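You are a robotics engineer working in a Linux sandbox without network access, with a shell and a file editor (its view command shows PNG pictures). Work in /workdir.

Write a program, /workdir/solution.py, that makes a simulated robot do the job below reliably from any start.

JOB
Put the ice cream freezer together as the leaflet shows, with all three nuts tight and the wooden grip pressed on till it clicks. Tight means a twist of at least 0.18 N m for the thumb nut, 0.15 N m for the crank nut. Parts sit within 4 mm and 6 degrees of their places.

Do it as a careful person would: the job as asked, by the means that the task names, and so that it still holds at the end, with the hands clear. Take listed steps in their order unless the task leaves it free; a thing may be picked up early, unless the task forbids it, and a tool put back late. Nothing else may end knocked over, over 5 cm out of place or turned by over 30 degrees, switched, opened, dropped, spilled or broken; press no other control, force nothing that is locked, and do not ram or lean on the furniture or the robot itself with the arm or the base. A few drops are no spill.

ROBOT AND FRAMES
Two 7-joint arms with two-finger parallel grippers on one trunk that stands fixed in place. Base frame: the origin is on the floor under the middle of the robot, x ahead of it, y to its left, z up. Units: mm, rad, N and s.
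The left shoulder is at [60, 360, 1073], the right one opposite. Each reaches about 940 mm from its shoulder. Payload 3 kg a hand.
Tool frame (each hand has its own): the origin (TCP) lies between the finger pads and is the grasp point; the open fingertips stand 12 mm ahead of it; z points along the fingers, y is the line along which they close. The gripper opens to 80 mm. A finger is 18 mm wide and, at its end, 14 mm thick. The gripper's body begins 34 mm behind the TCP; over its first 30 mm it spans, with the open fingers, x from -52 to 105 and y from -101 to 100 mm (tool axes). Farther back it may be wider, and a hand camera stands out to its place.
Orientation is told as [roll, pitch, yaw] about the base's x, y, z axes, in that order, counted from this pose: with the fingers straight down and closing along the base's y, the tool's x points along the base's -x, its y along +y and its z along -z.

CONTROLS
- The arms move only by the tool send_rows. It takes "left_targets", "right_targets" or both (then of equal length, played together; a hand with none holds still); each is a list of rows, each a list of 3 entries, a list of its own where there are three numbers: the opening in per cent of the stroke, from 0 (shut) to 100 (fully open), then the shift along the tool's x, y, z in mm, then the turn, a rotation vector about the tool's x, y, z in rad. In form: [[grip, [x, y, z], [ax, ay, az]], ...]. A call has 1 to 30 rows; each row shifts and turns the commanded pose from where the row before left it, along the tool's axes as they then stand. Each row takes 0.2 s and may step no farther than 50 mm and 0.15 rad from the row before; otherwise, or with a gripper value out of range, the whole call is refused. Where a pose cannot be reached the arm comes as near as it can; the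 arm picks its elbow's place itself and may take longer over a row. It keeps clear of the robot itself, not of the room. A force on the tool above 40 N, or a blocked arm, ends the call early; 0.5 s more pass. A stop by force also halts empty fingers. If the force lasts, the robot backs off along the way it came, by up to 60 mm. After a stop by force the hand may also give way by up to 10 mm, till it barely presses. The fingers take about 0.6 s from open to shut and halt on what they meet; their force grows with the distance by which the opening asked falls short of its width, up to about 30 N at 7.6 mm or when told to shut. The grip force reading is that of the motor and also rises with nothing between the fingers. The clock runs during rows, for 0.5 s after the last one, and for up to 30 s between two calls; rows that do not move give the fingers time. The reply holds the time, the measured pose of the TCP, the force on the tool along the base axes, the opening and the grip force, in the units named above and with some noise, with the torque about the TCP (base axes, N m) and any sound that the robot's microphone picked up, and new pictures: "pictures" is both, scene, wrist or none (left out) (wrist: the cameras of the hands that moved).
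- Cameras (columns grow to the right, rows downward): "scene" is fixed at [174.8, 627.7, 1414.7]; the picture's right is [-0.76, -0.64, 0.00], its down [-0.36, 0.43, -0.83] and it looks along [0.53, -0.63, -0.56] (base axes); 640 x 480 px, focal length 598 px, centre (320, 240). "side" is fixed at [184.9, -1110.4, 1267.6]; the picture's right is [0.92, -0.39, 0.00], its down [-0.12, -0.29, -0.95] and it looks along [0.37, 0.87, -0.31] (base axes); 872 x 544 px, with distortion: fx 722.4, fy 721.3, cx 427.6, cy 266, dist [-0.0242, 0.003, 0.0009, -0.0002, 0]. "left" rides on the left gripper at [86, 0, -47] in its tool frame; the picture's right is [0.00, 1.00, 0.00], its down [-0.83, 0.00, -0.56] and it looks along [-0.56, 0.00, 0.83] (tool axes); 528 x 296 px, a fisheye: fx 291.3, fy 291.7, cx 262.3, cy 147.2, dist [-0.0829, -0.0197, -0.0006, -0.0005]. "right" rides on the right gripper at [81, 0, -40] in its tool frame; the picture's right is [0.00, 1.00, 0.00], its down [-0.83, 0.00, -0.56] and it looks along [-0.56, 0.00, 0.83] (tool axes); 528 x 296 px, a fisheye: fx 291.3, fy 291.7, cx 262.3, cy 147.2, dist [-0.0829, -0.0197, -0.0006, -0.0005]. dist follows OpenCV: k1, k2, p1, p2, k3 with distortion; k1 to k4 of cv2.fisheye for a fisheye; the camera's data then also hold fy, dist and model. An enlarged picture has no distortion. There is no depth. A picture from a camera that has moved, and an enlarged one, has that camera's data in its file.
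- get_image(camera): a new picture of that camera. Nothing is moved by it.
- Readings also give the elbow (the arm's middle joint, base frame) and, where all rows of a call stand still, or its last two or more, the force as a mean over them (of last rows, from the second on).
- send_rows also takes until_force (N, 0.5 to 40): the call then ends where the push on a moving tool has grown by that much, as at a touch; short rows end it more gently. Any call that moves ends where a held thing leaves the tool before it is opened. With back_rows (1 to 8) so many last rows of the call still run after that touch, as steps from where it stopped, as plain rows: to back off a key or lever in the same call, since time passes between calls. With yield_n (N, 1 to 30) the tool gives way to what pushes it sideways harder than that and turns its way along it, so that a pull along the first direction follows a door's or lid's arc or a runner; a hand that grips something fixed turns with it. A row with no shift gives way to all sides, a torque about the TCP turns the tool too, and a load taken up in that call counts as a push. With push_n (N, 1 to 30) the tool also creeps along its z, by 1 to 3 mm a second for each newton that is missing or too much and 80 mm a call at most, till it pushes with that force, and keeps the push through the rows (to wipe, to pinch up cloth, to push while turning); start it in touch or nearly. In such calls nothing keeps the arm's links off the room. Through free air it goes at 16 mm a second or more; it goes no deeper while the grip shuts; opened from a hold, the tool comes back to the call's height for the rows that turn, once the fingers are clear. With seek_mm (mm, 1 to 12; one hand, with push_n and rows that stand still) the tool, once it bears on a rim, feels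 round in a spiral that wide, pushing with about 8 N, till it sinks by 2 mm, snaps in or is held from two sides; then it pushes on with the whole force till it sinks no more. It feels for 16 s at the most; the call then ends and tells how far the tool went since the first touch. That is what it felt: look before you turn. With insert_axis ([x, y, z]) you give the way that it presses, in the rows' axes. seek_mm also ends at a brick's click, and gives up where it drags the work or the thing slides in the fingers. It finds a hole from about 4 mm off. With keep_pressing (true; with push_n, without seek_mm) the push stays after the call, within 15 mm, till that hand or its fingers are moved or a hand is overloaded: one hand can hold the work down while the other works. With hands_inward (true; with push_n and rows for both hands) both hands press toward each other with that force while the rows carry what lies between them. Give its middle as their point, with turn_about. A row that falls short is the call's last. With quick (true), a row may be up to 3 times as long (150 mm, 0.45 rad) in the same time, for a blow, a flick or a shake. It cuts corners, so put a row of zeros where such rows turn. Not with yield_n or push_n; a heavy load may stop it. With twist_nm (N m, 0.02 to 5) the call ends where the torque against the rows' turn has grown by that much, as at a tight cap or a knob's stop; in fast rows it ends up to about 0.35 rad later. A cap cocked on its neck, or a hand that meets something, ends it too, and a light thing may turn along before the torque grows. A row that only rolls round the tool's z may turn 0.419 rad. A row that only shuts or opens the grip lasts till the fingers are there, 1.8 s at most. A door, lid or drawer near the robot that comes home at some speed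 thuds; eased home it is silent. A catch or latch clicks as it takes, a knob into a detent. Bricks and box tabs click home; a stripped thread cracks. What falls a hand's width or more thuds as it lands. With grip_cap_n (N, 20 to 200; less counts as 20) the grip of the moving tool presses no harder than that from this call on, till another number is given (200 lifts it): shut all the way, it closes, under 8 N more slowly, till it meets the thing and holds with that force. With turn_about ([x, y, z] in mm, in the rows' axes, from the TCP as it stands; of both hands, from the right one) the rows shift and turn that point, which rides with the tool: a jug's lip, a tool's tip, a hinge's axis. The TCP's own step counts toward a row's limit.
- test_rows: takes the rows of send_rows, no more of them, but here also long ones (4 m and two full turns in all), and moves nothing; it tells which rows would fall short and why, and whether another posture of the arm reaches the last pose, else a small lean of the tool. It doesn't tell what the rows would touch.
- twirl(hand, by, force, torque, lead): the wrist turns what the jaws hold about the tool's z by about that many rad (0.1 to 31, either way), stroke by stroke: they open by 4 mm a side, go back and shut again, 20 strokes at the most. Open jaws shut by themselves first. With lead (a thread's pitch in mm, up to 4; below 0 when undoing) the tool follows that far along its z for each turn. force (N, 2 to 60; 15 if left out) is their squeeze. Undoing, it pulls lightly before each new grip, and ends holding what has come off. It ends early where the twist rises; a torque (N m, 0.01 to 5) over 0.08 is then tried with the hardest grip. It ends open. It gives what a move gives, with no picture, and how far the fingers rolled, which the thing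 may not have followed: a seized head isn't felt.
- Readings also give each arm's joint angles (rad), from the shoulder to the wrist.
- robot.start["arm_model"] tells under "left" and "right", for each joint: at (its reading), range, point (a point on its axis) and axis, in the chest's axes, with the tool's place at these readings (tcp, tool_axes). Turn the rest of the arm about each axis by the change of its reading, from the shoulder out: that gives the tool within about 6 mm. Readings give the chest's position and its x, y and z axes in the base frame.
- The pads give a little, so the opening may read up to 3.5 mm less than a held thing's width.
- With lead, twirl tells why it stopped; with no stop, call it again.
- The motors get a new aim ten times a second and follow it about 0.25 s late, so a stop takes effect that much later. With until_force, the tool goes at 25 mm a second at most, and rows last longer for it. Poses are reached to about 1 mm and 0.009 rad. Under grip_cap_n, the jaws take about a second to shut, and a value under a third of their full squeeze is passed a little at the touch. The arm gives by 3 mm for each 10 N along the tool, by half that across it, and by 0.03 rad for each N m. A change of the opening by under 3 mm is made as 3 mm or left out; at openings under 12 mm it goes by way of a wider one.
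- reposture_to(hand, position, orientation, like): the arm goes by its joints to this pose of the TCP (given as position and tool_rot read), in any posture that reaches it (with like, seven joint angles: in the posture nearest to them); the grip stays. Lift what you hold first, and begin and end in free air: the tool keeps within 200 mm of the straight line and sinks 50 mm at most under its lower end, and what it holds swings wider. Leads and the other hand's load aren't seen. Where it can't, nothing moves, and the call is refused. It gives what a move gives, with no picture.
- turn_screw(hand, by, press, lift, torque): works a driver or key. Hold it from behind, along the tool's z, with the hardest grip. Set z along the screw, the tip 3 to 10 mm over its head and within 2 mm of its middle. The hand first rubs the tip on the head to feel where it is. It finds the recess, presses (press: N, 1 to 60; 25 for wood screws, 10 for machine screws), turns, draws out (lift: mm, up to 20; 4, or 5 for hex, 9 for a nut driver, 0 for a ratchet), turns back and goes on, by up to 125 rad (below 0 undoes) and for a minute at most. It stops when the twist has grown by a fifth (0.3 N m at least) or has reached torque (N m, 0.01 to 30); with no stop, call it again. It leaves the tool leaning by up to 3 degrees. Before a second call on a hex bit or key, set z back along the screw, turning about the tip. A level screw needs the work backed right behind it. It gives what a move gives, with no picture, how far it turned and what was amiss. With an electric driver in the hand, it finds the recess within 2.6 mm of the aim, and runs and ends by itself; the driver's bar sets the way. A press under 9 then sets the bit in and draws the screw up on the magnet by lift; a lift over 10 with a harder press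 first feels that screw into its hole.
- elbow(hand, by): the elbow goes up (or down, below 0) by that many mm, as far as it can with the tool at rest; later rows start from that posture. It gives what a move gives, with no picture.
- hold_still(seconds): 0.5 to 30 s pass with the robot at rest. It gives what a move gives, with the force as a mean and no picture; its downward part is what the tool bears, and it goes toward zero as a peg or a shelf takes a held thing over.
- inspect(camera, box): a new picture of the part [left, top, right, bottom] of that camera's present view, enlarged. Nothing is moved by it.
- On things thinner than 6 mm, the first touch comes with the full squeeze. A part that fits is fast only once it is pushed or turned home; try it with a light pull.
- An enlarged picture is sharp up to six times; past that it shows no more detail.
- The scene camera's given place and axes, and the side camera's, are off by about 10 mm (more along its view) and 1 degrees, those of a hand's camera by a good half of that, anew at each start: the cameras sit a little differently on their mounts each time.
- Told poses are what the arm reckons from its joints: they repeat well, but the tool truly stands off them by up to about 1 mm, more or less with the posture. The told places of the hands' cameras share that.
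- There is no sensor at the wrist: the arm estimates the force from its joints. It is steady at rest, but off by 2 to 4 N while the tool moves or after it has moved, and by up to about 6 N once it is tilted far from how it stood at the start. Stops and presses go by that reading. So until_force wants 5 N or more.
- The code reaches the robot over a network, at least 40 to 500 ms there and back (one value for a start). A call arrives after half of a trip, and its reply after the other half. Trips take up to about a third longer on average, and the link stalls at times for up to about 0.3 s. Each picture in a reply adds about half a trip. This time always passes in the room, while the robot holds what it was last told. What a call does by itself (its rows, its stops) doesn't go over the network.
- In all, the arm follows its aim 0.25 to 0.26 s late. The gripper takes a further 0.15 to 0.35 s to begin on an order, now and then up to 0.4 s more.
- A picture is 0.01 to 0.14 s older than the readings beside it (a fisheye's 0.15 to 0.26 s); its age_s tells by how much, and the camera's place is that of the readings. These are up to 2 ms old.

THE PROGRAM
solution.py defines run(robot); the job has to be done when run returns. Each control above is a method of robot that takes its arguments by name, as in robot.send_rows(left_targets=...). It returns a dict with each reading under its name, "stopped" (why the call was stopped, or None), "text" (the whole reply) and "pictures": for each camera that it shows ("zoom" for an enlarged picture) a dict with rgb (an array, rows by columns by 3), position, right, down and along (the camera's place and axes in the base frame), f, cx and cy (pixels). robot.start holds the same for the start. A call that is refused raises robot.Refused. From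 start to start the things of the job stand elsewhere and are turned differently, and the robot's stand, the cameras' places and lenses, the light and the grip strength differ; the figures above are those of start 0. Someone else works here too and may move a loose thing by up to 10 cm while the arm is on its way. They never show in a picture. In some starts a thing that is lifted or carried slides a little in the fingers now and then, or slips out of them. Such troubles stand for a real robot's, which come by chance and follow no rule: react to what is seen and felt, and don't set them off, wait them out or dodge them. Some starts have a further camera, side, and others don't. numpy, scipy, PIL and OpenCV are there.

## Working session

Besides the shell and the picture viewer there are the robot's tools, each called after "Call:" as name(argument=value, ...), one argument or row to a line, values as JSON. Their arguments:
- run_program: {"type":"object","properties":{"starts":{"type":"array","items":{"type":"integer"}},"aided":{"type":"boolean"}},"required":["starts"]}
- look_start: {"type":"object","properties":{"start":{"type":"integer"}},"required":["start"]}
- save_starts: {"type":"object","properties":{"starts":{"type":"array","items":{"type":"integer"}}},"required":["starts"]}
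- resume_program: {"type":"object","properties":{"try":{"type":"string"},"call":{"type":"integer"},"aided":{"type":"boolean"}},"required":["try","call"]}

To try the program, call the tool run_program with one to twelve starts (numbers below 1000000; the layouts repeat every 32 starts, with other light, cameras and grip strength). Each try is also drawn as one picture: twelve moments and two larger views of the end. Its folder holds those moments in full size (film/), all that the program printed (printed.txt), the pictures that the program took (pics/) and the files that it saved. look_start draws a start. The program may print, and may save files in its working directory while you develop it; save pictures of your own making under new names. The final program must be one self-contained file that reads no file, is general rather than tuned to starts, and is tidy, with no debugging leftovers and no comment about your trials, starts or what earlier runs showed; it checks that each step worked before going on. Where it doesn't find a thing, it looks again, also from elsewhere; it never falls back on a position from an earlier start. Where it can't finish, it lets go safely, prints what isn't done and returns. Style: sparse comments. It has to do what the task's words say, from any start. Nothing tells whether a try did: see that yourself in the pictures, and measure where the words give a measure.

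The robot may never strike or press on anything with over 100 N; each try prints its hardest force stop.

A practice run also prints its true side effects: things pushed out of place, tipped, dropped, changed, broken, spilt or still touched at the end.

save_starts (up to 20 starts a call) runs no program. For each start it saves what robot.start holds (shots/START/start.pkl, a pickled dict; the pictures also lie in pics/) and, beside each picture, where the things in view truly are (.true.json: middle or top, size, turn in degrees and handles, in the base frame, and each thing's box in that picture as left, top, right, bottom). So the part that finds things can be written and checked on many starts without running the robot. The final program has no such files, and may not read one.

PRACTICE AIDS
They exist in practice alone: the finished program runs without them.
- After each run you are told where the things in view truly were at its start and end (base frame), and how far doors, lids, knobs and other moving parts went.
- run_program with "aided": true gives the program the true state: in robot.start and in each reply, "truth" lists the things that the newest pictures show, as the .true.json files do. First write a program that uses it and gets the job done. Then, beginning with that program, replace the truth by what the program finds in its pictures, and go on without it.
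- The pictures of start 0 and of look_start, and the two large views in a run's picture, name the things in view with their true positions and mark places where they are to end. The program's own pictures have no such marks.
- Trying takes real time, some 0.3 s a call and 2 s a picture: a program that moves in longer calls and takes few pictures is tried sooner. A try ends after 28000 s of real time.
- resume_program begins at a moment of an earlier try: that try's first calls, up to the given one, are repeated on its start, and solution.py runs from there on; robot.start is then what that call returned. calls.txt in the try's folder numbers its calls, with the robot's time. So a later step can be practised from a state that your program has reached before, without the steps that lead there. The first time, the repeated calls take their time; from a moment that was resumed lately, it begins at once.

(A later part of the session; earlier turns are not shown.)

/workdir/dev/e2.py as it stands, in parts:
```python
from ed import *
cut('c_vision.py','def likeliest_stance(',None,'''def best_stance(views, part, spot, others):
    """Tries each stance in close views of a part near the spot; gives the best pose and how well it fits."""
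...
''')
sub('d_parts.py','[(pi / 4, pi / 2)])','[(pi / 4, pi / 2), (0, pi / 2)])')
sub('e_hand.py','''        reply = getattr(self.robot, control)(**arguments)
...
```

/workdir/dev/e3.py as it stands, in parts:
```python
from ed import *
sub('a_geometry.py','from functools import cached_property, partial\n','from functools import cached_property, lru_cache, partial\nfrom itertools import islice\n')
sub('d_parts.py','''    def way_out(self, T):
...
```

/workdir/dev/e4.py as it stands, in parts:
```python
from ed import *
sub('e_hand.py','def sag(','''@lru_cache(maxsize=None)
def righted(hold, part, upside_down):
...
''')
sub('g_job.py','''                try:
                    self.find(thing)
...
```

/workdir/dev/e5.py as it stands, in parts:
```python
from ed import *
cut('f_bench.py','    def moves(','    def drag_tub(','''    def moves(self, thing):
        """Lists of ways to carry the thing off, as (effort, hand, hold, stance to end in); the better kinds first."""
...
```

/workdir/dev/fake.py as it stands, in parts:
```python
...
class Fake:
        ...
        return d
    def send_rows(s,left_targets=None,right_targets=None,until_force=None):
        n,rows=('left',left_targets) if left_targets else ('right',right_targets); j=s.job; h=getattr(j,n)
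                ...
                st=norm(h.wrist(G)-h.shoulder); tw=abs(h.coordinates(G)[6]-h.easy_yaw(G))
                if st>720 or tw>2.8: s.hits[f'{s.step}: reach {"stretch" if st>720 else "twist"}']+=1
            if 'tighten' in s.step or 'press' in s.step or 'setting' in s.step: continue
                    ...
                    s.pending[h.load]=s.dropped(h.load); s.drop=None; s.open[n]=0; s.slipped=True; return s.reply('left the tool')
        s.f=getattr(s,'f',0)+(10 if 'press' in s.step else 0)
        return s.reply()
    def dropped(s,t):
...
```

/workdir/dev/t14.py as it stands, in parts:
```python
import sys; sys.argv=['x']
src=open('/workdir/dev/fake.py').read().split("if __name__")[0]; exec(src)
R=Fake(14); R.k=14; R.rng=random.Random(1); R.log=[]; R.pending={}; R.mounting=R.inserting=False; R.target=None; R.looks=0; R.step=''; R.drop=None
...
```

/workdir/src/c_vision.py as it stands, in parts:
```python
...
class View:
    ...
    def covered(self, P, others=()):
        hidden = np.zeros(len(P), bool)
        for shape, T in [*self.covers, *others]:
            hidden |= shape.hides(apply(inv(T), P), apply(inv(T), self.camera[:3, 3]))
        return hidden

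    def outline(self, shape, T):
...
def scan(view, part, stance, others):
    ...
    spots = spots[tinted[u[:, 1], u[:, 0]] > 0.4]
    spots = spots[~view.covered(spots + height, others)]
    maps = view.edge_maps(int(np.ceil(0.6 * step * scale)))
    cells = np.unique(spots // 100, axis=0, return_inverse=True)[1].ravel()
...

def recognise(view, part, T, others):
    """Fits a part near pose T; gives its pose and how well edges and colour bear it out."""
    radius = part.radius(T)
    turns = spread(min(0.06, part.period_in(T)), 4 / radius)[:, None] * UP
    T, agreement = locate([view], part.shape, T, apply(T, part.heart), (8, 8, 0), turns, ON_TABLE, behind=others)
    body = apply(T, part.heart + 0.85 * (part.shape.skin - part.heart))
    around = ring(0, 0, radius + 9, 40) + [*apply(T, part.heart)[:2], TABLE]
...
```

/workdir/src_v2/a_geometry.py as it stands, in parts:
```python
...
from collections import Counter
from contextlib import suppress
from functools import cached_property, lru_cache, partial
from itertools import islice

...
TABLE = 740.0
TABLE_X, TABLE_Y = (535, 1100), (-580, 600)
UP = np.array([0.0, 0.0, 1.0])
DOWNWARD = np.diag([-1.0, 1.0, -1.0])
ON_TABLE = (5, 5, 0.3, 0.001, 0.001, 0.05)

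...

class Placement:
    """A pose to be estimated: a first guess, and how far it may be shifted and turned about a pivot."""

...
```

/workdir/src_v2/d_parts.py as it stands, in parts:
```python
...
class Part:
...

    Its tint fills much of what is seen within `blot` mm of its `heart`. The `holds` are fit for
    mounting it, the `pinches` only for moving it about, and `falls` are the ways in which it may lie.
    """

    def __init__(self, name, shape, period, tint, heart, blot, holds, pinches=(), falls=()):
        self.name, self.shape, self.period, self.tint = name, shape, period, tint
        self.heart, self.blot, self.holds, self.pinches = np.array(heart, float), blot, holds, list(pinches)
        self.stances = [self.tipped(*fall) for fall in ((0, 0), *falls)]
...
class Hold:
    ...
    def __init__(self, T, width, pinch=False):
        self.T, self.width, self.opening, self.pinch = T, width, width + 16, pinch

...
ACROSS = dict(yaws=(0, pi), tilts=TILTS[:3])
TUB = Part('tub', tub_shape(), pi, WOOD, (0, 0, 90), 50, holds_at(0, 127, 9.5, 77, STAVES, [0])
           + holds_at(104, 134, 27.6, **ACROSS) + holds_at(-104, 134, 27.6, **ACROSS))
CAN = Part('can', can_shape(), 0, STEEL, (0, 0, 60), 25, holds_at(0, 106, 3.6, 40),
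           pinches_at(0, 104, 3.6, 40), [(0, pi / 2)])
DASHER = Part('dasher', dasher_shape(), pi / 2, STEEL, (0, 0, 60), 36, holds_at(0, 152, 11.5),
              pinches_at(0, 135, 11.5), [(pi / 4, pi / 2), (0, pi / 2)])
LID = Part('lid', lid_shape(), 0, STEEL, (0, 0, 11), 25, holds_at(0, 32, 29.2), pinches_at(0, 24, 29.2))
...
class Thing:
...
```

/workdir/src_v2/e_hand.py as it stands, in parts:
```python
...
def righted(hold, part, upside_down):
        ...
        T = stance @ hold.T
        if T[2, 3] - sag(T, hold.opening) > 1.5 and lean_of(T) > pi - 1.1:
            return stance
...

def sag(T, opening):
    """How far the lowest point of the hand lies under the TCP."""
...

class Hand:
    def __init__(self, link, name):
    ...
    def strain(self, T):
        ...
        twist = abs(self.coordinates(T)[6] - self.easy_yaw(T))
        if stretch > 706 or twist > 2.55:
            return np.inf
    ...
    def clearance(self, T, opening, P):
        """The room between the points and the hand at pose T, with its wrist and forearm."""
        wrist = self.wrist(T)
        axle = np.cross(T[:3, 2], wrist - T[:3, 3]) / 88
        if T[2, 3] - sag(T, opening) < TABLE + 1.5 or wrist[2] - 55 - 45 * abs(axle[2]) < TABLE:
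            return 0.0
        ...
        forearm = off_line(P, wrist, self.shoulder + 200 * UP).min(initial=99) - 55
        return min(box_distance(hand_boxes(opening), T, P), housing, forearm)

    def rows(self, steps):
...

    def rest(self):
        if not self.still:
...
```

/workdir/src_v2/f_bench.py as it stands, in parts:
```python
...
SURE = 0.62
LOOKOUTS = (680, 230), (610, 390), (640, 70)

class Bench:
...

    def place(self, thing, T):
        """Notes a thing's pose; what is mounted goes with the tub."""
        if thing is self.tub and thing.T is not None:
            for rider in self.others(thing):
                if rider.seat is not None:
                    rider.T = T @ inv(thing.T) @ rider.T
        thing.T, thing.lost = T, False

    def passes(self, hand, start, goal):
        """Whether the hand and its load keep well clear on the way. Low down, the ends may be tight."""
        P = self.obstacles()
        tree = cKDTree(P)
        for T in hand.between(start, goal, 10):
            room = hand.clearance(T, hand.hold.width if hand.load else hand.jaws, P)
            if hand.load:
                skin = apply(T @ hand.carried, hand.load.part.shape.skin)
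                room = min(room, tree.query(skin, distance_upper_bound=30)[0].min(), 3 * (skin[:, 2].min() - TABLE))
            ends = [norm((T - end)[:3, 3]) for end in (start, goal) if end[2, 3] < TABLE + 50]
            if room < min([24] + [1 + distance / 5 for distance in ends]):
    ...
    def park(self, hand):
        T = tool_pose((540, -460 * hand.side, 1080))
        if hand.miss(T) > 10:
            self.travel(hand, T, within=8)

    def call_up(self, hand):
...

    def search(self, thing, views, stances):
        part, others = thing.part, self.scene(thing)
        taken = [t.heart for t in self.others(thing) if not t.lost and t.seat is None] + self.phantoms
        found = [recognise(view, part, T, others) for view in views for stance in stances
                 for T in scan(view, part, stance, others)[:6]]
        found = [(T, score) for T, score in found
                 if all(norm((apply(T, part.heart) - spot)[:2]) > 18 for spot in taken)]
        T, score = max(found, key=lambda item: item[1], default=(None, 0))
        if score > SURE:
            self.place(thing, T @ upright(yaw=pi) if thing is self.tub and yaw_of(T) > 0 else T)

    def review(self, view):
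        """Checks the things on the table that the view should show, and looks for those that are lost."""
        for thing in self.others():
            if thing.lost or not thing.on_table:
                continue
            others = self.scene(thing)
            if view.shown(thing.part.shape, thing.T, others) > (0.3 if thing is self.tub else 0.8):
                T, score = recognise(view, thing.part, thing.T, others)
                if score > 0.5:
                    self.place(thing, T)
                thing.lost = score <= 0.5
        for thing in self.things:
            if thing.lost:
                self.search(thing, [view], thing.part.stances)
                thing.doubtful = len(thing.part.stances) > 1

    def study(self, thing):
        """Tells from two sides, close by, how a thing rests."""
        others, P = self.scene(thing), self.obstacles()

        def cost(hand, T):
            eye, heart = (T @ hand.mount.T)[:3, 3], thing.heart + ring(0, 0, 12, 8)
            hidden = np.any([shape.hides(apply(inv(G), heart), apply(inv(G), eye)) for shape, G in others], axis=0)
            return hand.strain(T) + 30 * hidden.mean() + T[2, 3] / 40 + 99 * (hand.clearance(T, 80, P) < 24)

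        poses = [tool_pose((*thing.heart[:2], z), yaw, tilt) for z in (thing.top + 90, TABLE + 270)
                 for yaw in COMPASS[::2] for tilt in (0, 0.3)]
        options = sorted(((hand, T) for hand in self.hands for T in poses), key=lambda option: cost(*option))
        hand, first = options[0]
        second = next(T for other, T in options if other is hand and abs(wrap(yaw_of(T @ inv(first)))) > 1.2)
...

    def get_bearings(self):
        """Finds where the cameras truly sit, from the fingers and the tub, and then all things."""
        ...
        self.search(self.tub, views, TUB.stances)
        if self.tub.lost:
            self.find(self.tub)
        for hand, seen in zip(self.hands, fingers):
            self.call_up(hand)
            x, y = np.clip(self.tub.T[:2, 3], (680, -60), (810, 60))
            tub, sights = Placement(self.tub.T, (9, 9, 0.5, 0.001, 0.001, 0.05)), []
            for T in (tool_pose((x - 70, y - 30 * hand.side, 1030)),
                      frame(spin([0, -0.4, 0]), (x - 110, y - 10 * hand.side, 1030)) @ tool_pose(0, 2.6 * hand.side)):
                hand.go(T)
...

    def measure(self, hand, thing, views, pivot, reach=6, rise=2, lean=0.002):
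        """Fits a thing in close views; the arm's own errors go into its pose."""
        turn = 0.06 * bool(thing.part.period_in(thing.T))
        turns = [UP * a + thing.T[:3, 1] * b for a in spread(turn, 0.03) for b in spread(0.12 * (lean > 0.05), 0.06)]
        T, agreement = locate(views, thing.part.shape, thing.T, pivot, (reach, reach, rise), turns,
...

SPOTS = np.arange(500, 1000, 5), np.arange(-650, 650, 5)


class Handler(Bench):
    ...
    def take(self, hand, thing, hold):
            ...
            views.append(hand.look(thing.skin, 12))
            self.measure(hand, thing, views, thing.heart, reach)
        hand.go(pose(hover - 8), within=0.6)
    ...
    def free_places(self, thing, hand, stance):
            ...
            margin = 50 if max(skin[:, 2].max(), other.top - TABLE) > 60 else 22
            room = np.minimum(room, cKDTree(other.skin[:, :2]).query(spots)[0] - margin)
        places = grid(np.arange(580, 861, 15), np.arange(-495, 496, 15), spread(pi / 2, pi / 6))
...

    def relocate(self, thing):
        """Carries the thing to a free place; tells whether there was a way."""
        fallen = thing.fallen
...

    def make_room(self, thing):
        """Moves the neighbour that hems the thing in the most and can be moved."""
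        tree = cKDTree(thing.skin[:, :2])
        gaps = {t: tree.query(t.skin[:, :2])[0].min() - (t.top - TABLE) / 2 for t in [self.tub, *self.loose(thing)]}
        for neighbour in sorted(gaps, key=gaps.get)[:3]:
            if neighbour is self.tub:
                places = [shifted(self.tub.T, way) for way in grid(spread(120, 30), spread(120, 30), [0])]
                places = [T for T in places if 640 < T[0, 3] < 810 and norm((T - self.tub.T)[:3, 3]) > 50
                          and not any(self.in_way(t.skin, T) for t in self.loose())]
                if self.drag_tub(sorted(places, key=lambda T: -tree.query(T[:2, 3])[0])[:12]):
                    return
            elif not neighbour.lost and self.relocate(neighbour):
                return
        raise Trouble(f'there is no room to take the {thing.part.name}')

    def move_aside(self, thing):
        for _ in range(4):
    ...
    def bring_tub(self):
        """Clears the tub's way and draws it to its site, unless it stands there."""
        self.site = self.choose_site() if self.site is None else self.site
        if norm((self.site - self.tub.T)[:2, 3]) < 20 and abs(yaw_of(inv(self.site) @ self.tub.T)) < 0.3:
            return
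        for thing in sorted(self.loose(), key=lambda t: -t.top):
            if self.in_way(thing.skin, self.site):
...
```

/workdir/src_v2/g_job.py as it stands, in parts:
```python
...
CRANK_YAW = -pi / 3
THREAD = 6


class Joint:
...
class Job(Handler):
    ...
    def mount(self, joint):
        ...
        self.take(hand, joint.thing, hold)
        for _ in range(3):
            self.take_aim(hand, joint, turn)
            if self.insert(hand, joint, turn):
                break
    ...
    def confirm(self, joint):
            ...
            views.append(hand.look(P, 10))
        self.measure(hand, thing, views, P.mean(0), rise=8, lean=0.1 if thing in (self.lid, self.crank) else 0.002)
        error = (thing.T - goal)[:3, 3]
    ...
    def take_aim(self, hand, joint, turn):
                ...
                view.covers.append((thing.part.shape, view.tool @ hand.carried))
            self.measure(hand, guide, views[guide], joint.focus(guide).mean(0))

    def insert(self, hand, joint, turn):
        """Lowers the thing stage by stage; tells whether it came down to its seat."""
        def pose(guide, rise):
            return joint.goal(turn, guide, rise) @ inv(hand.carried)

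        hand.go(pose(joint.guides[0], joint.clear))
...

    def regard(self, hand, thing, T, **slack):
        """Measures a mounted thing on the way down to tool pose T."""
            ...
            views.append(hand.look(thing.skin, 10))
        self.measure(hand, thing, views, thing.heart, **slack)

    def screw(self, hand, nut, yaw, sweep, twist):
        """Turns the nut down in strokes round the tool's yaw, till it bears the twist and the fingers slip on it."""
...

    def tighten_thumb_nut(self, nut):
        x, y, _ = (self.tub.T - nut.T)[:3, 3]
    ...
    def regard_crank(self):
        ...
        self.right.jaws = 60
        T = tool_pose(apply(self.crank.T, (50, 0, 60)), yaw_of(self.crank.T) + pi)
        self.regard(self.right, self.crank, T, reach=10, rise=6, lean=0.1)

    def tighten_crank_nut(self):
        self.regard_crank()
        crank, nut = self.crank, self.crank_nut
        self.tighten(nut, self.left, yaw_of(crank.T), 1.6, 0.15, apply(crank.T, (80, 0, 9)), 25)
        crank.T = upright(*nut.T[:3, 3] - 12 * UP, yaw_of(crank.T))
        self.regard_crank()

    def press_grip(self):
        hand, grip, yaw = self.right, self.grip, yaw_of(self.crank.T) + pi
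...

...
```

```bash
cd /workdir/dev; cat > t45.py <<'E'
exec(open('/workdir/dev/off1.py').read())
run='030_start45'; st=state(run,552); M=mounts(st)
parts=[TUB, BRIDGE, LID, CAN, CRANK, THUMB_NUT, THUMB_NUT, DASHER, GRIP, CRANK_NUT]
T0=st['things'][0][0]; true=upright(672,12.8,740,np.radians(-93.2))
print(T0[:3,3],np.degrees(yaw_of(T0)))
ims=[]
for c in (614,618,622,626,630,634,642,646):
    j=json.load(open(f'/workdir/runs/{run}/pics/'+pics(run)[c][:-3]+'json'))
    v=view(run,c,M[0 if j['position'][1]>0 and c!=634 or c==630 else 1])
    riders=[(p.shape,true@inv(T0)@T) for p,(T,seat,lost) in list(zip(parts,st['things']))[1:] if seat is not None]
    print(c,np.round(j['position']),'shown',round(v.shown(TUB.shape,true,riders),2),'alone',round(recognise(v,TUB,true,[])[1],2),'riders',round(recognise(v,TUB,true,riders)[1],2),
       'tint',round(v.share(WOOD,apply(true,TUB.heart+.85*(TUB.shape.skin-TUB.heart)),riders),2))
    u=v.project(apply(true,TUB.heart)).astype(int); sc=v.scale(true[:3,3])
    if v.inside(u): print('   blots',[round(float(cv2.blur(v.tinted(WOOD).astype(np.float32),(int(b*sc)*2+1,)*2)[u[1],u[0]]),2) for b in (50,70,85)])
    im=draw(v,[(TUB.shape,true)],1); im[v.tinted(WOOD)]=im[v.tinted(WOOD)]*.6+np.array([0,0,100]); ims.append(im)
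cv2.imwrite('/tmp/a.png',np.vstack([np.hstack(ims[:4]),np.hstack(ims[4:])])[::1,::1]); print(ims[0].shape)
E
python3 t45.py; python3 -c "
import cv2;a=cv2.imread('/tmp/a.png');cv2.imwrite('/tmp/a.png',cv2.resize(a,None,fx=1600/a.shape[1],fy=1600/a.shape[1],interpolation=cv2.INTER_AREA))"
```

```text
[691.14   7.23 740.6 ] -81.72420696992809
614 [ 617.  231. 1155.] shown 0.53 alone 0.68 riders 0.76 tint 0.7
   blots [0.28, 0.27, 0.38]
618 [ 617. -230. 1154.] shown 0.49 alone 0.73 riders 0.79 tint 0.71
   blots [0.31, 0.32, 0.41]
622 [ 547.  390. 1155.] shown 0.35 alone 0.71 riders 0.52 tint 0.87
626 [ 546. -391. 1154.] shown 0.22 alone 0.32 riders 0.32 tint 0.85
630 [ 576.   71. 1156.] shown 0.6 alone 0.63 riders 0.8 tint 0.65
   blots [0.2, 0.24, 0.33]
634 [ 576.  -71. 1155.] shown 0.59 alone 0.6 riders 0.74 tint 0.59
   blots [0.26, 0.26, 0.36]
642 [ 615.  230. 1155.] shown 0.52 alone 0.69 riders 0.76 tint 0.7
   blots [0.28, 0.28, 0.38]
646 [ 616. -231. 1154.] shown 0.49 alone 0.72 riders 0.78 tint 0.71
   blots [0.31, 0.32, 0.42]
(528, 528, 3)
```

View /tmp/a.png

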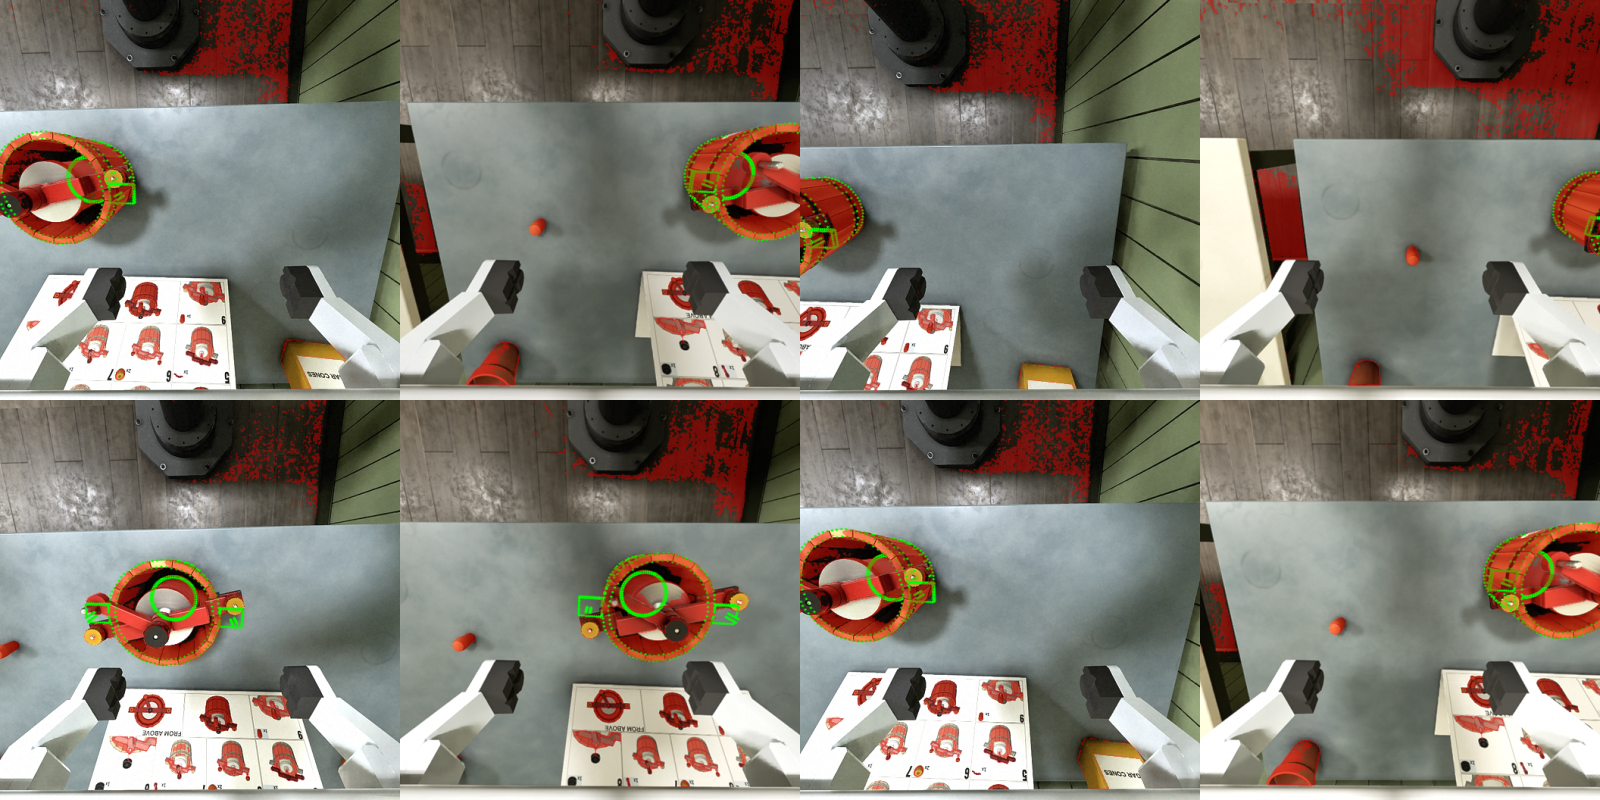

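```bash
cd /workdir/dev; python3 - <<'E'
from ed import *
sub('a_geometry.py','''from contextlib import suppress
''','''from contextlib import suppress
from copy import copy
''')
sub('a_geometry.py','''TABLE_X, TABLE_Y = (535, 1100), (-580, 600)
''','''TABLE_X, TABLE_Y = (535, 1010), (-560, 560)
WALL_Y = 625
''')
sub('a_geometry.py','''class Placement:
''','''class Assembly:
    """Shapes that are fixed to one another, each at its pose in the frame of the first."""

    def __init__(self, members):
        self.members, self.skin = members, members[0][0].skin

    def hides(self, P, eye):
        return hidden_by(self.members, P, eye)

    def outline(self, T, eye):
        own = [(shape.outline(T @ G, eye), G) for shape, G in self.members]
        edges = np.vstack([np.c_[apply(G, e[:, :3]), e[:, 3:] @ G[:3, :3].T] for e, G in own])
        return edges[~self.hides(edges[:, :3], apply(inv(T), eye))]


def hidden_by(placed, P, eye):
    hidden = np.zeros(len(P), bool)
    for shape, T in placed:
        hidden |= shape.hides(apply(inv(T), P), apply(inv(T), eye))
    return hidden


class Placement:
''')
sub('c_vision.py','''        hidden = np.zeros(len(P), bool)
        for shape, T in [*self.covers, *others]:
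            hidden |= shape.hides(apply(inv(T), P), apply(inv(T), self.camera[:3, 3]))
        return hidden
''','''        return hidden_by([*self.covers, *others], P, self.camera[:3, 3])
''')
sub('c_vision.py','''> 0.4]
    spots = spots[~view''','''> part.fill]
    spots = spots[~view''')
sub('c_vision.py','''def recognise(view, part, T, others):''','''def recognise(view, part, T, others, sway=0.06):''')
sub('c_vision.py','''spread(min(0.06, part.period_in(T)), 4 / radius)''','''spread(min(sway, part.period_in(T)), 5 / radius)''')
sub('d_parts.py','''    Its tint fills much of what is seen within `blot` mm of its `heart`. The `holds` are fit for
    mounting it, the `pinches` only for moving it about, and `falls` are the ways in which it may lie.
    """

    def __init__(self, name, shape, period, tint, heart, blot, holds, pinches=(), falls=()):
        self.name, self.shape, self.period, self.tint = name, shape, period, tint
''','''    Its tint has at least the share `fill` in what is seen within `blot` mm of its `heart`. The `holds`
    are fit for mounting it, the `pinches` only for moving it about, and `falls` are the ways it may lie.
    """

    def __init__(self, name, shape, period, tint, heart, blot, holds, pinches=(), falls=(), fill=0.4):
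        self.name, self.shape, self.period, self.tint, self.fill = name, shape, period, tint, fill
''')
sub('d_parts.py','''(0, 0, 90), 50, holds_at''','''(0, 0, 90), 85, holds_at''')
sub('d_parts.py','''holds_at(-104, 134, 27.6, **ACROSS))''','''holds_at(-104, 134, 27.6, **ACROSS), fill=0.2)''')
E
cat > t45.py <<'E'
exec(open('/workdir/dev/off1.py').read())
run='030_start45'; st=state(run,552); M=mounts(st)
parts=[TUB, BRIDGE, LID, CAN, CRANK, THUMB_NUT, THUMB_NUT, DASHER, GRIP, CRANK_NUT]
T0=st['things'][0][0]; wrong=upright(672,12.8,740,np.radians(-93.2))
part=copy(TUB); part.shape=Assembly([(parts[k].shape,inv(T0)@st['things'][k][0]) for k in (0,1,2,5,6)])
ims=[]
for c in (614,618,622,626,630,634,642,646):
    j=json.load(open(f'/workdir/runs/{run}/pics/'+pics(run)[c][:-3]+'json'))
    v=view(run,c,M[0 if j['position'][1]>0 else 1])
    t=time.time(); T,s=recognise(v,part,wrong,[],0.5); t1=time.time(); T2,s2=recognise(v,part,T0,[],0.5)
    C=scan(v,part,np.eye(4),[])[:6]; t2=time.time(); F=sorted([recognise(v,part,G,[]) for G in C],key=lambda x:-x[1]); t3=time.time()
    print(c,'review',T[:2,3],round(np.degrees(yaw_of(T)),1),round(s,2),'stale',T2[:2,3],round(np.degrees(yaw_of(T2)),1),round(s2,2),'search',[(G[:2,3].round(),round(np.degrees(yaw_of(G))),round(q,2)) for G,q in F[:4]],'t %.1f %.1f %.1f'%(t1-t,t2-t1,t3-t2))
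    Tc=T@inv(T0)@st['things'][4][0]; t=time.time()
    Tc,a=locate([v],CRANK.shape,Tc,Tc[:3,3],(4,4,0),spread(pi,0.04)[:,None]*UP,ON_TABLE,thrift=0.01)
    print('    crank',Tc[:3,3],np.degrees(yaw_of(Tc)).round(),round(a,2),round(v.shown(CRANK.shape,Tc,[]),2),'t %.1f'%(time.time()-t))
    ims.append(draw(v,[(part.shape,T),(CRANK.shape,Tc)],1))
cv2.imwrite('/tmp/a.png',np.vstack([np.hstack(ims[:4]),np.hstack(ims[4:])])[::1,::1]); print(ims[0].shape)
E
python3 t45.py | sed 's/np.float64//g;s/array//g'; python3 -c "
import cv2;a=cv2.imread('/tmp/a.png');cv2.imwrite('/tmp/a.png',cv2.resize(a,None,fx=1600/a.shape[1],fy=1600/a.shape[1],interpolation=cv2.INTER_AREA))"
```

```text
614 review [672.63  13.78] -78.3 0.77 stale [677.65   0.7 ] -77.1 0.56 search [(([673.,  14.]), -78, (0.76)), (([673.,  14.]), -78, (0.76)), (([673.,  14.]), -78, (0.76)), (([673.,  12.]), -63, (0.6))] t 1.2 17.2 2.5
    crank [676.72  22.14 918.27] -136.0 0.48 0.47 t 0.4
618 review [672.02  13.12] -78.3 0.76 stale [681.95  14.13] -84.2 0.53 search [(([672.,  13.]), -78, (0.76)), (([672.,  13.]), -78, (0.75)), (([672.,  13.]), -78, (0.75)), (([673.,  17.]), 54, (0.56))] t 1.1 12.7 3.1
    crank [677.51  13.34 918.19] -121.0 0.81 0.64 t 0.6
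622 review [672.85  13.35] -78.4 0.52 stale [673.11  13.5 ] -78.0 0.52 search [(([674.,  73.]), -71, (0.52)), (([644.,  66.]), -89, (0.47)), (([642.,  64.]), -76, (0.45)), (([649.,  72.]), -85, (0.45))] t 1.2 9.0 2.4
    crank [673.05  13.72 918.17] -138.0 0.0 0.0 t 0.5
626 review [672.77  12.87] -79.2 0.22 stale [683.77  -0.04] -85.7 0.18 search [(([ 532., -112.]), 87, (0.0)), (([720., -64.]), 52, (0.0)), (([ 596., -113.]), 15, (0.0)), (([ 596., -120.]), 19, (0.0))] t 1.2 10.7 2.6
    crank [672.99  13.27 918.21] -139.0 0.0 0.0 t 0.4
630 review [672.85  14.14] -78.1 0.79 stale [687.63   9.48] -87.4 0.0 search [(([673.,  14.]), -78, (0.79)), (([673.,  14.]), -78, (0.79)), (([673.,  14.]), -78, (0.79)), (([673.,  15.]), 78, (0.54))] t 1.0 11.3 2.4
    crank [673.79  15.19 918.41] -117.0 0.81 1.0 t 0.5
634 review [672.09  12.96] -78.3 0.8 stale [683.39  12.81] -86.9 0.0 search [(([672.,  13.]), -78, (0.8)), (([672.,  13.]), -78, (0.8)), (([672.,  13.]), -78, (0.8)), (([672.,  13.]), -59, (0.49))] t 1.1 16.7 3.6
    crank [673.27  14.31 918.35] -117.0 0.76 1.0 t 0.4
642 review [672.3   13.63] -78.3 0.77 stale [677.65   0.43] -76.9 0.52 search [(([672.,  14.]), -78, (0.77)), (([672.,  14.]), -78, (0.77)), (([672.,  14.]), -78, (0.77)), (([673.,  12.]), -63, (0.61))] t 1.2 18.1 2.8
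    crank [673.    15.15 918.29] -138.0 0.57 0.43 t 0.4
646 review [672.23  13.12] -78.2 0.78 stale [681.89  14.04] -84.0 0.54 search [(([672.,  13.]), -78, (0.78)), (([672.,  13.]), -78, (0.78)), (([672.,  13.]), -78, (0.78)), (([672.,  13.]), -78, (0.77))] t 1.2 14.6 3.4
    crank [676.94  13.85 918.2 ] -120.0 0.82 0.65 t 0.6
(528, 528, 3)
```

```bash
cd /workdir/dev; python3 - <<'E'
from ed import *
sub('c_vision.py','''def recognise(view, part, T, others, sway=0.06):''','''def recognise(view, part, T, others, reach=8, sway=0.06):''')
sub('c_vision.py','''    T, agreement = locate([view], part.shape, T, apply(T, part.heart), (8, 8, 0), turns, ON_TABLE, behind=others)
''','''    T, agreement = locate([view], part.shape, T, apply(T, part.heart), (reach, reach, 0), turns, ON_TABLE,
                          behind=others)
''')
sub('a_geometry.py','''ON_TABLE = (5, 5, 0.3, 0.001, 0.001, 0.05)''','''ON_TABLE = (5, 5, 0.3, 0.001, 0.001, 0.1)''')
# hand
sub('e_hand.py','''        if stretch > 706 or twist > 2.55:''','''        if stretch > 716 or twist > 2.55:''')
sub('e_hand.py','''        """The room between the points and the hand at pose T, with its wrist and forearm."""''','''        """The room between the points or the wall and the hand at pose T, with its wrist and forearm."""''')
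sub('e_hand.py','''        return min(box_distance(hand_boxes(opening), T, P), housing, forearm)
''','''        flank = max(T[1, 3] + extent(T[1, :3], opening), wrist[1] + 62 + 55 * abs(axle[1]))
        return min(box_distance(hand_boxes(opening), T, P), housing, forearm, WALL_Y - flank)
''')
cut('e_hand.py','def sag(T, opening):','class Hand:','''def extent(way, opening):
    """How far the hand stands out from the TCP along a direction in the tool's axes."""
    return (hand_boxes(opening) * way).max(1).sum(1).max()


''')
sub('e_hand.py','T[2, 3] - sag(T, hold.opening) > 1.5','T[2, 3] - extent(-T[2, :3], hold.opening) > 1.5')
sub('e_hand.py','T[2, 3] - sag(T, opening) < TABLE + 1.5','T[2, 3] - extent(-T[2, :3], opening) < TABLE + 1.5')
sub('d_parts.py','''T, width, width + 16, pinch''','''T, width, min(width + 16, 80), pinch''')
# bench
cut('f_bench.py','    def place(self, thing, T):','    def passes(','''    def place(self, thing, T):
        """Notes a thing's pose; what is mounted on it goes with it."""
        for rider in {self.tub: self.others(thing), self.crank: [self.grip]}.get(thing, ()):
            if rider.seat is not None:
                rider.T = T @ inv(thing.T) @ rider.T
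        thing.T, thing.lost = T, False

    def appearance(self, thing):
        """The part to look for and what may hide it. The tub is taken with all that is fixed on it."""
        if thing is not self.tub or thing.T is None:
            return thing.part, self.scene(thing)
        fixed = [t for t in (self.tub, self.lid, self.bridge, *self.thumb_nuts) if t.seat is not None]
        inside = [self.can] * (self.can.seat is not None and self.lid.seat is None)
        part = copy(TUB)
        part.shape = Assembly([(t.part.shape, inv(thing.T) @ t.T) for t in fixed + inside])
        return part, [(t.part.shape, t.T) for t in self.loose() if not t.lost]

''')
sub('f_bench.py','''        T = tool_pose((540, -460 * hand.side, 1080))
        if hand.miss(T) > 10:
''','''        T = tool_pose((540, -460 * hand.side, 1080))
        if hand.miss(T) > 10:
            hand.raise_elbow()
''')
sub('e_hand.py','''    def rest(self):''','''    def raise_elbow(self):
        """Brings the elbow back up where it has swung out to the side."""
        if abs(self.reading('joint angles')[2]) > 0.6:
            self.link.call('elbow', hand=self.name, by=200)

    def rest(self):''')
cut('f_bench.py','    def search(self, thing, views, stances):','    def get_bearings(self):','''    def search(self, thing, views, stances):
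        """Looks for a thing all over the views; of like finds, the one nearest to where it was counts."""
        part, others = self.appearance(thing)
        taken = [t.heart for t in self.others(thing) if not t.lost and t.seat is None] + self.phantoms
        found = [recognise(view, part, T, others) for view in views for stance in stances
                 for T in scan(view, part, stance, others)[:6]]
        found = [(T, score) for T, score in found
                 if score > SURE and all(norm((apply(T, part.heart) - spot)[:2]) > 18 for spot in taken)]
        if found:
            T = max(found, key=lambda f: f[1] - (thing.T is not None and norm((f[0] - thing.T)[:2, 3]) / 2000))[0]
            self.place(thing, T @ upright(yaw=pi) if thing is self.tub and yaw_of(T) > 0 else T)

    def review(self, view):
        """Checks the things on the table that the view should show, and looks for those that are lost."""
        for thing in self.others():
            if thing.lost or not thing.on_table:
                continue
            part, others = self.appearance(thing)
            shown, least, leeway = (0.5, SURE, (24, 0.5)) if thing is self.tub else (0.8, 0.5, ())
            if view.shown(part.shape, thing.T, others) > shown:
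                T, score = recognise(view, part, thing.T, others, *leeway)
                if score > least:
                    self.place(thing, T)
                thing.lost = score <= least
        for thing in self.things:
            if thing.lost:
                self.search(thing, [view], thing.part.stances)
                thing.doubtful = len(thing.part.stances) > 1
        crank = self.crank
        if crank.seat is not None and view.shown(CRANK.shape, crank.T, []) > 0.9:
            T, agreement = locate([view], CRANK.shape, crank.T, crank.T[:3, 3], (4, 4, 0),
                                  spread(pi, 0.04)[:, None] * UP, ON_TABLE, thrift=0.01)
            if agreement > 0.55:
                self.place(crank, T)

    def vantages(self, thing):
        """The poses from which a hand's camera has the thing close by, as (cost, hand, pose), the best first."""
        others, P, options = self.scene(thing), self.obstacles(), []
        for hand in self.hands:
            for distance, yaw, tilt in grid((190, 260, 330), COMPASS[::2], (0, 0.3, 0.6)):
                T = tool_pose(0, yaw, tilt)
                T = shifted(T, thing.heart - apply(T @ hand.mount.T, (0, 0, distance)))
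                if hand.strain(T) < 12 and T[0, 3] > 450 and hand.clearance(T, 80, P) > 24:
                    hidden = hidden_by(others, thing.heart + ring(0, 0, 12, 8), (T @ hand.mount.T)[:3, 3]).mean()
                    options.append((hand.strain(T) + 30 * hidden + distance / 40 + 5 * tilt, hand, T))
        return sorted(options, key=lambda option: option[0])

    def study(self, thing):
        """Tells from two sides, close by, how a thing rests; it is lost again if it is not there."""
        options = self.vantages(thing)
        if options:
            _, hand, first = options[0]
            second = min(options, key=lambda option: option[0] + 1000 * (option[1] is not hand)
                         + 40 * max(0, 1.2 - abs(yaw_of(option[2] @ inv(first)))))[2]
            self.call_up(hand)
            hand.jaws, views = 80, []
            for T in (first, second):
                self.travel(hand, T, within=15)
                views.append(hand.look(thing.skin, 25))
            T, agreement = best_stance(views, thing.part, thing.heart, self.scene(thing))
            if agreement > 0.55:
                thing.T, thing.doubtful = T, False
                return
        thing.lost = True
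        self.phantoms.append(thing.heart)

    def find(self, thing):
        """Has a fresh look at the thing's part of the table, and goes on looking till it is found."""
        hands = self.hands if thing.T is None or thing.T[1, 3] > 0 else self.hands[::-1]
        self.phantoms = []
        for lookout in LOOKOUTS[::-1] if thing is self.tub else LOOKOUTS:
            for hand in hands:
                self.call_up(hand)
                self.review(self.overview(hand, lookout))
                if thing.doubtful and not thing.lost:
                    self.study(thing)
                if not thing.lost:
                    return
        raise Trouble(f'the {thing.part.name} is nowhere to be seen')

    def find_missing(self):
        for thing in self.things:
            if thing.lost or thing.doubtful:
                self.find(thing)

''')
sub('f_bench.py','''LOOKOUTS = (680, 230), (610, 390), (640, 70)''','''LOOKOUTS = (680, 230), (610, 390), (660, 60)''')
sub('f_bench.py','''        for thing in self.things:
            if thing.lost:
                with suppress(Trouble):
                    self.find(thing)
''','''        self.find_missing()
''')
sub('f_bench.py','''    def measure(self, hand, thing, views, pivot, reach=6, rise=2, lean=0.002):
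        """Fits a thing in close views; the arm's own errors go into its pose."""
        turn = 0.06 * bool(thing.part.period_in(thing.T))
''','''    def measure(self, thing, views, pivot, reach=6, rise=2, lean=0.002, turn=0.06):
        """Fits a thing in close views; the arm's own errors go into its pose."""
        turn *= bool(thing.part.period_in(thing.T))
''')
sub('f_bench.py','self.measure(hand, thing, views, thing.heart, reach)','self.measure(thing, views, thing.heart, reach)')
sub('g_job.py','self.measure(hand, thing, views, P.mean(0)','self.measure(thing, views, P.mean(0)')
sub('g_job.py','self.measure(hand, guide, views','self.measure(guide, views')
sub('g_job.py','self.measure(hand, thing, views, thing.heart, **slack)','self.measure(thing, views, thing.heart, **slack)')
E
grep -n "failures\|handy\|free_place" ../src/*.py | cut -c1-150
```

```text
../src/f_bench.py:18:        self.site, self.phantoms, self.failures = None, [], Counter()
../src/f_bench.py:224:        return strain + 2 * max(0, 22 - room) + 15 * self.failures[hand, hold] if room >= least else np.inf
../src/f_bench.py:249:        self.failures[hand, hold] += 1
../src/f_bench.py:262:        self.failures[hand, hold] -= 1
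../src/f_bench.py:287:    def handy(self, thing, T, P, least):
../src/f_bench.py:298:    def free_places(self, thing, hand, stance):
../src/f_bench.py:313:    def free_place(self, thing, hand, hold, stance):
../src/f_bench.py:314:        """The nearest place that is free and handy, and that the hold can bring the thing to."""
../src/f_bench.py:317:        for T in islice(self.free_places(thing, hand, upright(yaw=turn) @ stance), 0, 1500, 5):
../src/f_bench.py:318:            if self.effort(hand, hold, T @ hold.T, P, 10) < 30 and self.handy(thing, T, P, 14):
../src/f_bench.py:342:                    place = self.free_place(thing, hand, hold, stance)
../src/f_bench.py:417:            elif not self.handy(thing, thing.T, np.zeros((0, 3)), 10):
../src/f_bench.py:433:                    place = thing.T if thing.on_table else self.free_place(thing, hand, hand.hold, np.eye(4))
```

```bash
cd /workdir/dev; python3 - <<'E'
from ed import *
sub('f_bench.py','''            if thing.lost or thing.doubtful:
                self.find(thing)
''','''            if thing.lost or thing.doubtful:
                with suppress(Trouble):
                    self.find(thing)
''')
sub('f_bench.py','''    def free_places(self, thing, hand, stance):
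        """Poses in this stance with room round them, off the tub's way and the table's edge, the nearest first."""
''','''    def free_places(self, thing, hand, stance, shunned):
        """Poses in this stance with room round them, off the tub's way and the table's edge, the nearest first."""
''')
sub('f_bench.py','''            room = np.minimum(room, cKDTree''','''            margin = BERTH + skin[:, 2].max() if other is shunned else margin
            room = np.minimum(room, cKDTree''')
sub('f_bench.py','''SPOTS = np.arange(500, 1000, 5), np.arange(-650, 650, 5)
''','''SPOTS = np.arange(500, 1000, 5), np.arange(-650, 650, 5)
BERTH = 100
''')
sub('f_bench.py','def free_place(self, thing, hand, hold, stance):','def free_place(self, thing, hand, hold, stance, shunned=None):')
sub('f_bench.py','upright(yaw=turn) @ stance), 0, 1500, 5)','upright(yaw=turn) @ stance, shunned), 0, 1500, 5)')
sub('f_bench.py','''    def relocate(self, thing):
        """Carries the thing to a free place; tells whether there was a way."""''','''    def relocate(self, thing, shunned=None):
        """Carries the thing to a free place, well away from the shunned one; tells whether there was a way."""''')
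sub('f_bench.py','place = self.free_place(thing, hand, hold, stance)\n','place = self.free_place(thing, hand, hold, stance, shunned)\n')
cut('f_bench.py','    def make_room(self, thing):','    def move_aside(','''    def make_room(self, thing):
        """Moves the neighbour that hems the thing in the most and can be moved."""
        tree = cKDTree(thing.skin[:, :2])
        gaps = {t: tree.query(t.skin[:, :2])[0].min() - (t.top - TABLE) / 2 for t in [self.tub, *self.loose(thing)]}
        for neighbour in sorted(gaps, key=gaps.get)[:4]:
            if neighbour is self.tub:
                places = [shifted(self.tub.T, way) for way in grid(spread(120, 30), spread(120, 30), [0])]
                places = [T for T in places if 640 < T[0, 3] < 810 and norm((T - self.tub.T)[:3, 3]) > 50
                          and not any(self.in_way(t.skin, T) for t in self.loose())]
                if self.drag_tub(sorted(places, key=lambda T: -tree.query(T[:2, 3])[0])[:12]):
                    return
            elif gaps[neighbour] < BERTH and not neighbour.lost and self.relocate(neighbour, thing):
                return
        raise Trouble(f'there is no room to take the {thing.part.name}')

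''')
sub('f_bench.py','''        self.site = self.choose_site() if self.site is None else self.site
        if norm((self.site - self.tub.T)[:2, 3]) < 20 and abs(yaw_of(inv(self.site) @ self.tub.T)) < 0.3:
            return
''','''        if self.tub.lost:
            self.find(self.tub)
        self.site = self.choose_site() if self.site is None else self.site
        off = inv(self.site) @ self.tub.T
        if norm(off[:2, 3]) < (20 if self.can.seat is None else 40) and abs(yaw_of(off)) < 0.3:
            return
        self.find_missing()
''')
sub('d_parts.py','''           pinches_at(0, 104, 3.6, 40), [(0, pi / 2)])''','''           pinches_at(0, 104, 3.6, 40)
           + [Hold(backed(T, 27), 75.5, True) for T in poses_round(0, 59, 0, COMPASS, (pi / 2, -pi / 2))],
           [(0, pi / 2)])''')
# job
sub('g_job.py','''THREAD = 6
''','''THREAD = 6
NUDGES = np.vstack([np.zeros(3), ring(0, 0, 1.1, 6)[[0, 2, 4, 3, 5, 1]]])
''')
sub('g_job.py','''        for _ in range(3):
            self.take_aim(hand, joint, turn)
            if self.insert(hand, joint, turn):''','''        for nudge in NUDGES:
            self.take_aim(hand, joint, turn)
            if self.insert(hand, joint, turn, nudge):''')
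sub('g_job.py','''    def insert(self, hand, joint, turn):''','''    def insert(self, hand, joint, turn, nudge):''')
sub('g_job.py','''            return joint.goal(turn, guide, rise) @ inv(hand.carried)
''','''            return shifted(joint.goal(turn, guide, rise) @ inv(hand.carried), nudge)
''')
cut('g_job.py','    def screw(self, hand, nut, yaw, sweep, twist):','    def tighten_thumb_nut(','''    def screw(self, hand, fork, nut, yaw, sweep, twist):
        """Turns the nut down in strokes round the tool's yaw, till it bears the twist and the fingers slip on it."""
        def regrip():
            hand.send(hand.twist(opening, hand.coordinates(hand.T)[6] - hand.coordinates(T)[6]))
            hand.grip(0)
            if not hand.holding:
                raise Trouble(f'the fingers missed the {nut.part.name}')

        def stroke(pace, **options):
            regrip()
            return hand.send(hand.twist(0, sweep, pace), **options)

        hand.hold = nut.part.holds[0]
        hand.jaws = opening = hand.hold.width + 9
        self.regard(hand, nut, yaw, rise=6)
        seated = self.tub.T[2, 3] + nut.seat[2, 3] - THREAD
        T = tool_pose(nut.T[:3, 3] + 14.5 * UP, yaw + sweep / 2)
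        hand.go(shifted(T, UP * 24), within=0.5)
        if hand.feel(T):
            raise Trouble(f'something is in the way of the fingers at the {nut.part.name}')
        hand.go(T, within=0.6)
        for _ in range(int((min(nut.T[2, 3] - seated, THREAD) - 0.7) * 2 * pi / sweep)):
            stroke(0.4)
        for _ in range(24):
            if stroke(0.1, twist_nm=0.12):
                regrip()
                if hand.bears(twist + 0.01):
                    break
        else:
            raise Trouble(f'the {nut.part.name} does not get tight')
        fork.grip(0)
        for _ in range(3):
            stroke(0.1)
        hand.grip(opening)
        hand.go(shifted(hand.T, UP * 50), pace=15)
        nut.T[2, 3] = seated
        self.regard(hand, nut, yaw, rise=6)
        if nut.T[2, 3] > seated + 3:
            raise Trouble(f'the {nut.part.name} is stuck above its seat')

    def tighten(self, nut, hand, yaw, sweep, twist, lever, width):
        """The other hand stands round the lever like a fork, so that nothing turns along with the nut."""
        fork = self.left if hand is self.right else self.right
        x, y, _ = self.tub.T[:3, 3] - lever
        T = tool_pose(lever, np.arctan2(y, x), 0.85)
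        self.call_up(fork)
        fork.jaws = width + 20
        self.travel(fork, backed(T, 45), within=0.8)
        try:
            if fork.feel(T):
                raise Trouble(f'something is in the way of the {fork.name} fingers')
            fork.grip(width + 4)
            self.screw(hand, fork, nut, yaw, sweep, twist)
        finally:
            fork.grip(width + 20)
            fork.go(backed(T, 90), pace=15, within=10)
            self.park(fork)
        self.park(hand)

''')
cut('g_job.py','    def regard(self, hand, thing, T, **slack):','    def screw(','''    def regard(self, hand, thing, yaw, above=(0, 0, 17), **slack):
        """Measures a mounted thing on the way down to a point of it."""
        views, point = [], apply(thing.T, above)
        for rise in (90, 35):
            T = tool_pose(point + UP * rise, yaw)
            hand.go(T) if views else self.travel(hand, T)
            views.append(hand.look(thing.skin, 10))
        self.measure(thing, views, thing.heart, **slack)

''')
sub('g_job.py','''        T = tool_pose(apply(self.crank.T, (50, 0, 60)), yaw_of(self.crank.T) + pi)
        self.regard(self.right, self.crank, T, reach=10, rise=6, lean=0.1)
''','''        self.regard(self.right, self.crank, yaw_of(self.crank.T) + pi, (50, 0, 60),
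                    reach=12, rise=6, lean=0.1, turn=0.12)
''')
cut('g_job.py','    def tighten_crank_nut(self):','    def press_grip(','''    def tighten_crank_nut(self):
        self.regard_crank()
        crank, nut, yaw = self.crank, self.crank_nut, yaw_of(self.crank.T)
        level = upright(*crank.T[:2, 3], self.tub.T[2, 3] + crank.seat[2, 3], yaw)
        self.tighten(nut, self.left, yaw, 1.6, 0.15, apply(level, (80, 0, 7)), 25)
        self.place(crank, level)
        self.regard_crank()

''')
sub('g_job.py','self.regard(hand, grip, tool_pose(grip.T[:3, 3] + 35 * UP, yaw))','self.regard(hand, grip, yaw, (0, 0, 35))')
sub('g_job.py','''            crank.T = hub @ upright(yaw=error)
            self.grip.T = crank.T @ upright(80, z=12)
''','''            self.place(crank, hub @ upright(yaw=error))
''')
sub('g_job.py','for again in range(6):','for again in range(8):')
sub('g_job.py','''        self.travel(fork, backed(T, 45)''','''        self.travel(fork, backed(T, 45)''')
# harness
sub('/workdir/dev/fake.py','def send_rows(s,left_targets=None,right_targets=None,until_force=None):','def send_rows(s,left_targets=None,right_targets=None,until_force=None,twist_nm=None):')
sub('/workdir/dev/fake.py','''        s.f=getattr(s,'f',0)+(10 if 'press' in s.step else 0)
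        return s.reply()''','''        s.f=getattr(s,'f',0)+(10 if 'press' in s.step else 0)
        return s.reply('twist' if twist_nm else None)''')
sub('/workdir/dev/fake.py','if st>720 or tw>2.8','if st>719 or tw>2.8')
sub('/workdir/dev/fake.py','"stretch" if st>720','"stretch" if st>719')
sub('/workdir/dev/fake.py','def relocate_x','def relocate_x') if 0 else None
E
python3 build.py; (timeout 550 python3 fake.py 14 15 1; timeout 500 python3 fake.py 110 150 11 drop) > /tmp/f1.txt 2>&1 & (timeout 550 python3 fake.py 137 138 1 drop; timeout 200 python3 fake.py 142 143 1 drop;  timeout 200 python3 fake.py 149 150 1 drop; timeout 200 python3 fake.py 19 28 8) > /tmp/f2.txt 2>&1; wait; cut -c1-700 /tmp/f1.txt /tmp/f2.txt
```

```text
1775 lines
14 29s rows 2878 carry 369 r:bridge(45) up72 d245 lean0 tilt45; l:tub 
110 51s rows 3400 carry 382 r:bridge(45) up72 d245 lean0 tilt45; l:tub; DROP thumb nut lean0 d106 at [675. -76.]; l:tub[ear]; r:thumb nut up12 d98; l:tub[ear] {'mounting the thumb nut: hand-bridge': 2}
121 61s rows 3450 carry 422 r:thumb nut up12 d88; l:tub; DROP can lean90 d160 at [759. 179.]; l:tub; l:can up192 d331 lean90 tilt0; l:tub; l:can(52) up76 d15 lean0 tilt38 
132 55s rows 3216 carry 363 r:thumb nut(15) up27 d115 lean0 tilt15; l:tub; DROP thumb nut lean0 d124 at [750. -55.]; l:tub[ear]; r:thumb nut up12 d166; l:tub[ear] {'mounting the can: reach stretch': 1, 'mounting the thumb nut: hand-bridge': 2}
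143 59s rows 4594 carry 431 r:bridge(22) up72 d144 lean0 tilt23; r:crank arm up12 d48; r:thumb nut up42 d179; l:tub; DROP crank arm lean0 d119 at [ 685. -125.]; l:tub[ear]; r:crank arm up12 d84; l:tub[ear]; r:crank arm up12 d30; r:crank arm up12 d0; r:crank arm up12 d0; r:crank arm up12 d0; !While mounting the crank arm: there is no way to mount the crank arm.; r:crank arm up12 d0; r:crank arm up12 d0; r:crank arm up12 d0; r:crank arm up12 d0; r:crank arm up12 d0; !While mounting the crank arm: there is no way to mount the crank arm.; r:crank arm up12 d0; r:crank arm up12 d0; r:crank arm up12 d0; r:crank arm up12 d0; r:crank arm up12 d0; !While mounting the crank arm: there is no way to moun
137 58s rows 3373 carry 426 l:thumb nut up117 d94; r:thumb nut up12 d31; l:tub; DROP can lean90 d219 at [872. 220.]; l:can up117 d346 lean90 tilt0; l:can(67) up78 d15 lean0 tilt22 {'mounting the can: reach stretch': 3}
142 44s rows 3492 carry 403 r:bridge(45) up72 d245 lean0 tilt45; l:tub; DROP wooden grip lean85 d121 at [721. -84.]; l:tub[ear]; r:wooden grip(25) up24 d85 lean0 tilt60; l:tub[ear] {'mounting the wooden grip: hand-bridge': 2}
149 65s rows 3656 carry 433 r:thumb nut(22) up42 d190 lean0 tilt22; r:tub; DROP can lean90 d228 at [750. 236.]; r:dasher(17) up192 d585; l:tub; l:lid up12 d73; l:can up12 d160 lean90 tilt0; l:tub; l:can(52) up91 d0 lean0 tilt38 
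19 54s rows 2829 carry 364 r:bridge(38) up42 d162 lean0 tilt38; r:thumb nut(15) up132 d84 lean0 tilt15; l:tub 
27 60s rows 3068 carry 402 l:dasher up12 d98; r:bridge(30) up27 d149 lean0 tilt30; r:crank arm up42 d193 lean0 tilt0; r:thumb nut up12 d87; r:thumb nut up87 d186; l:tub 
```

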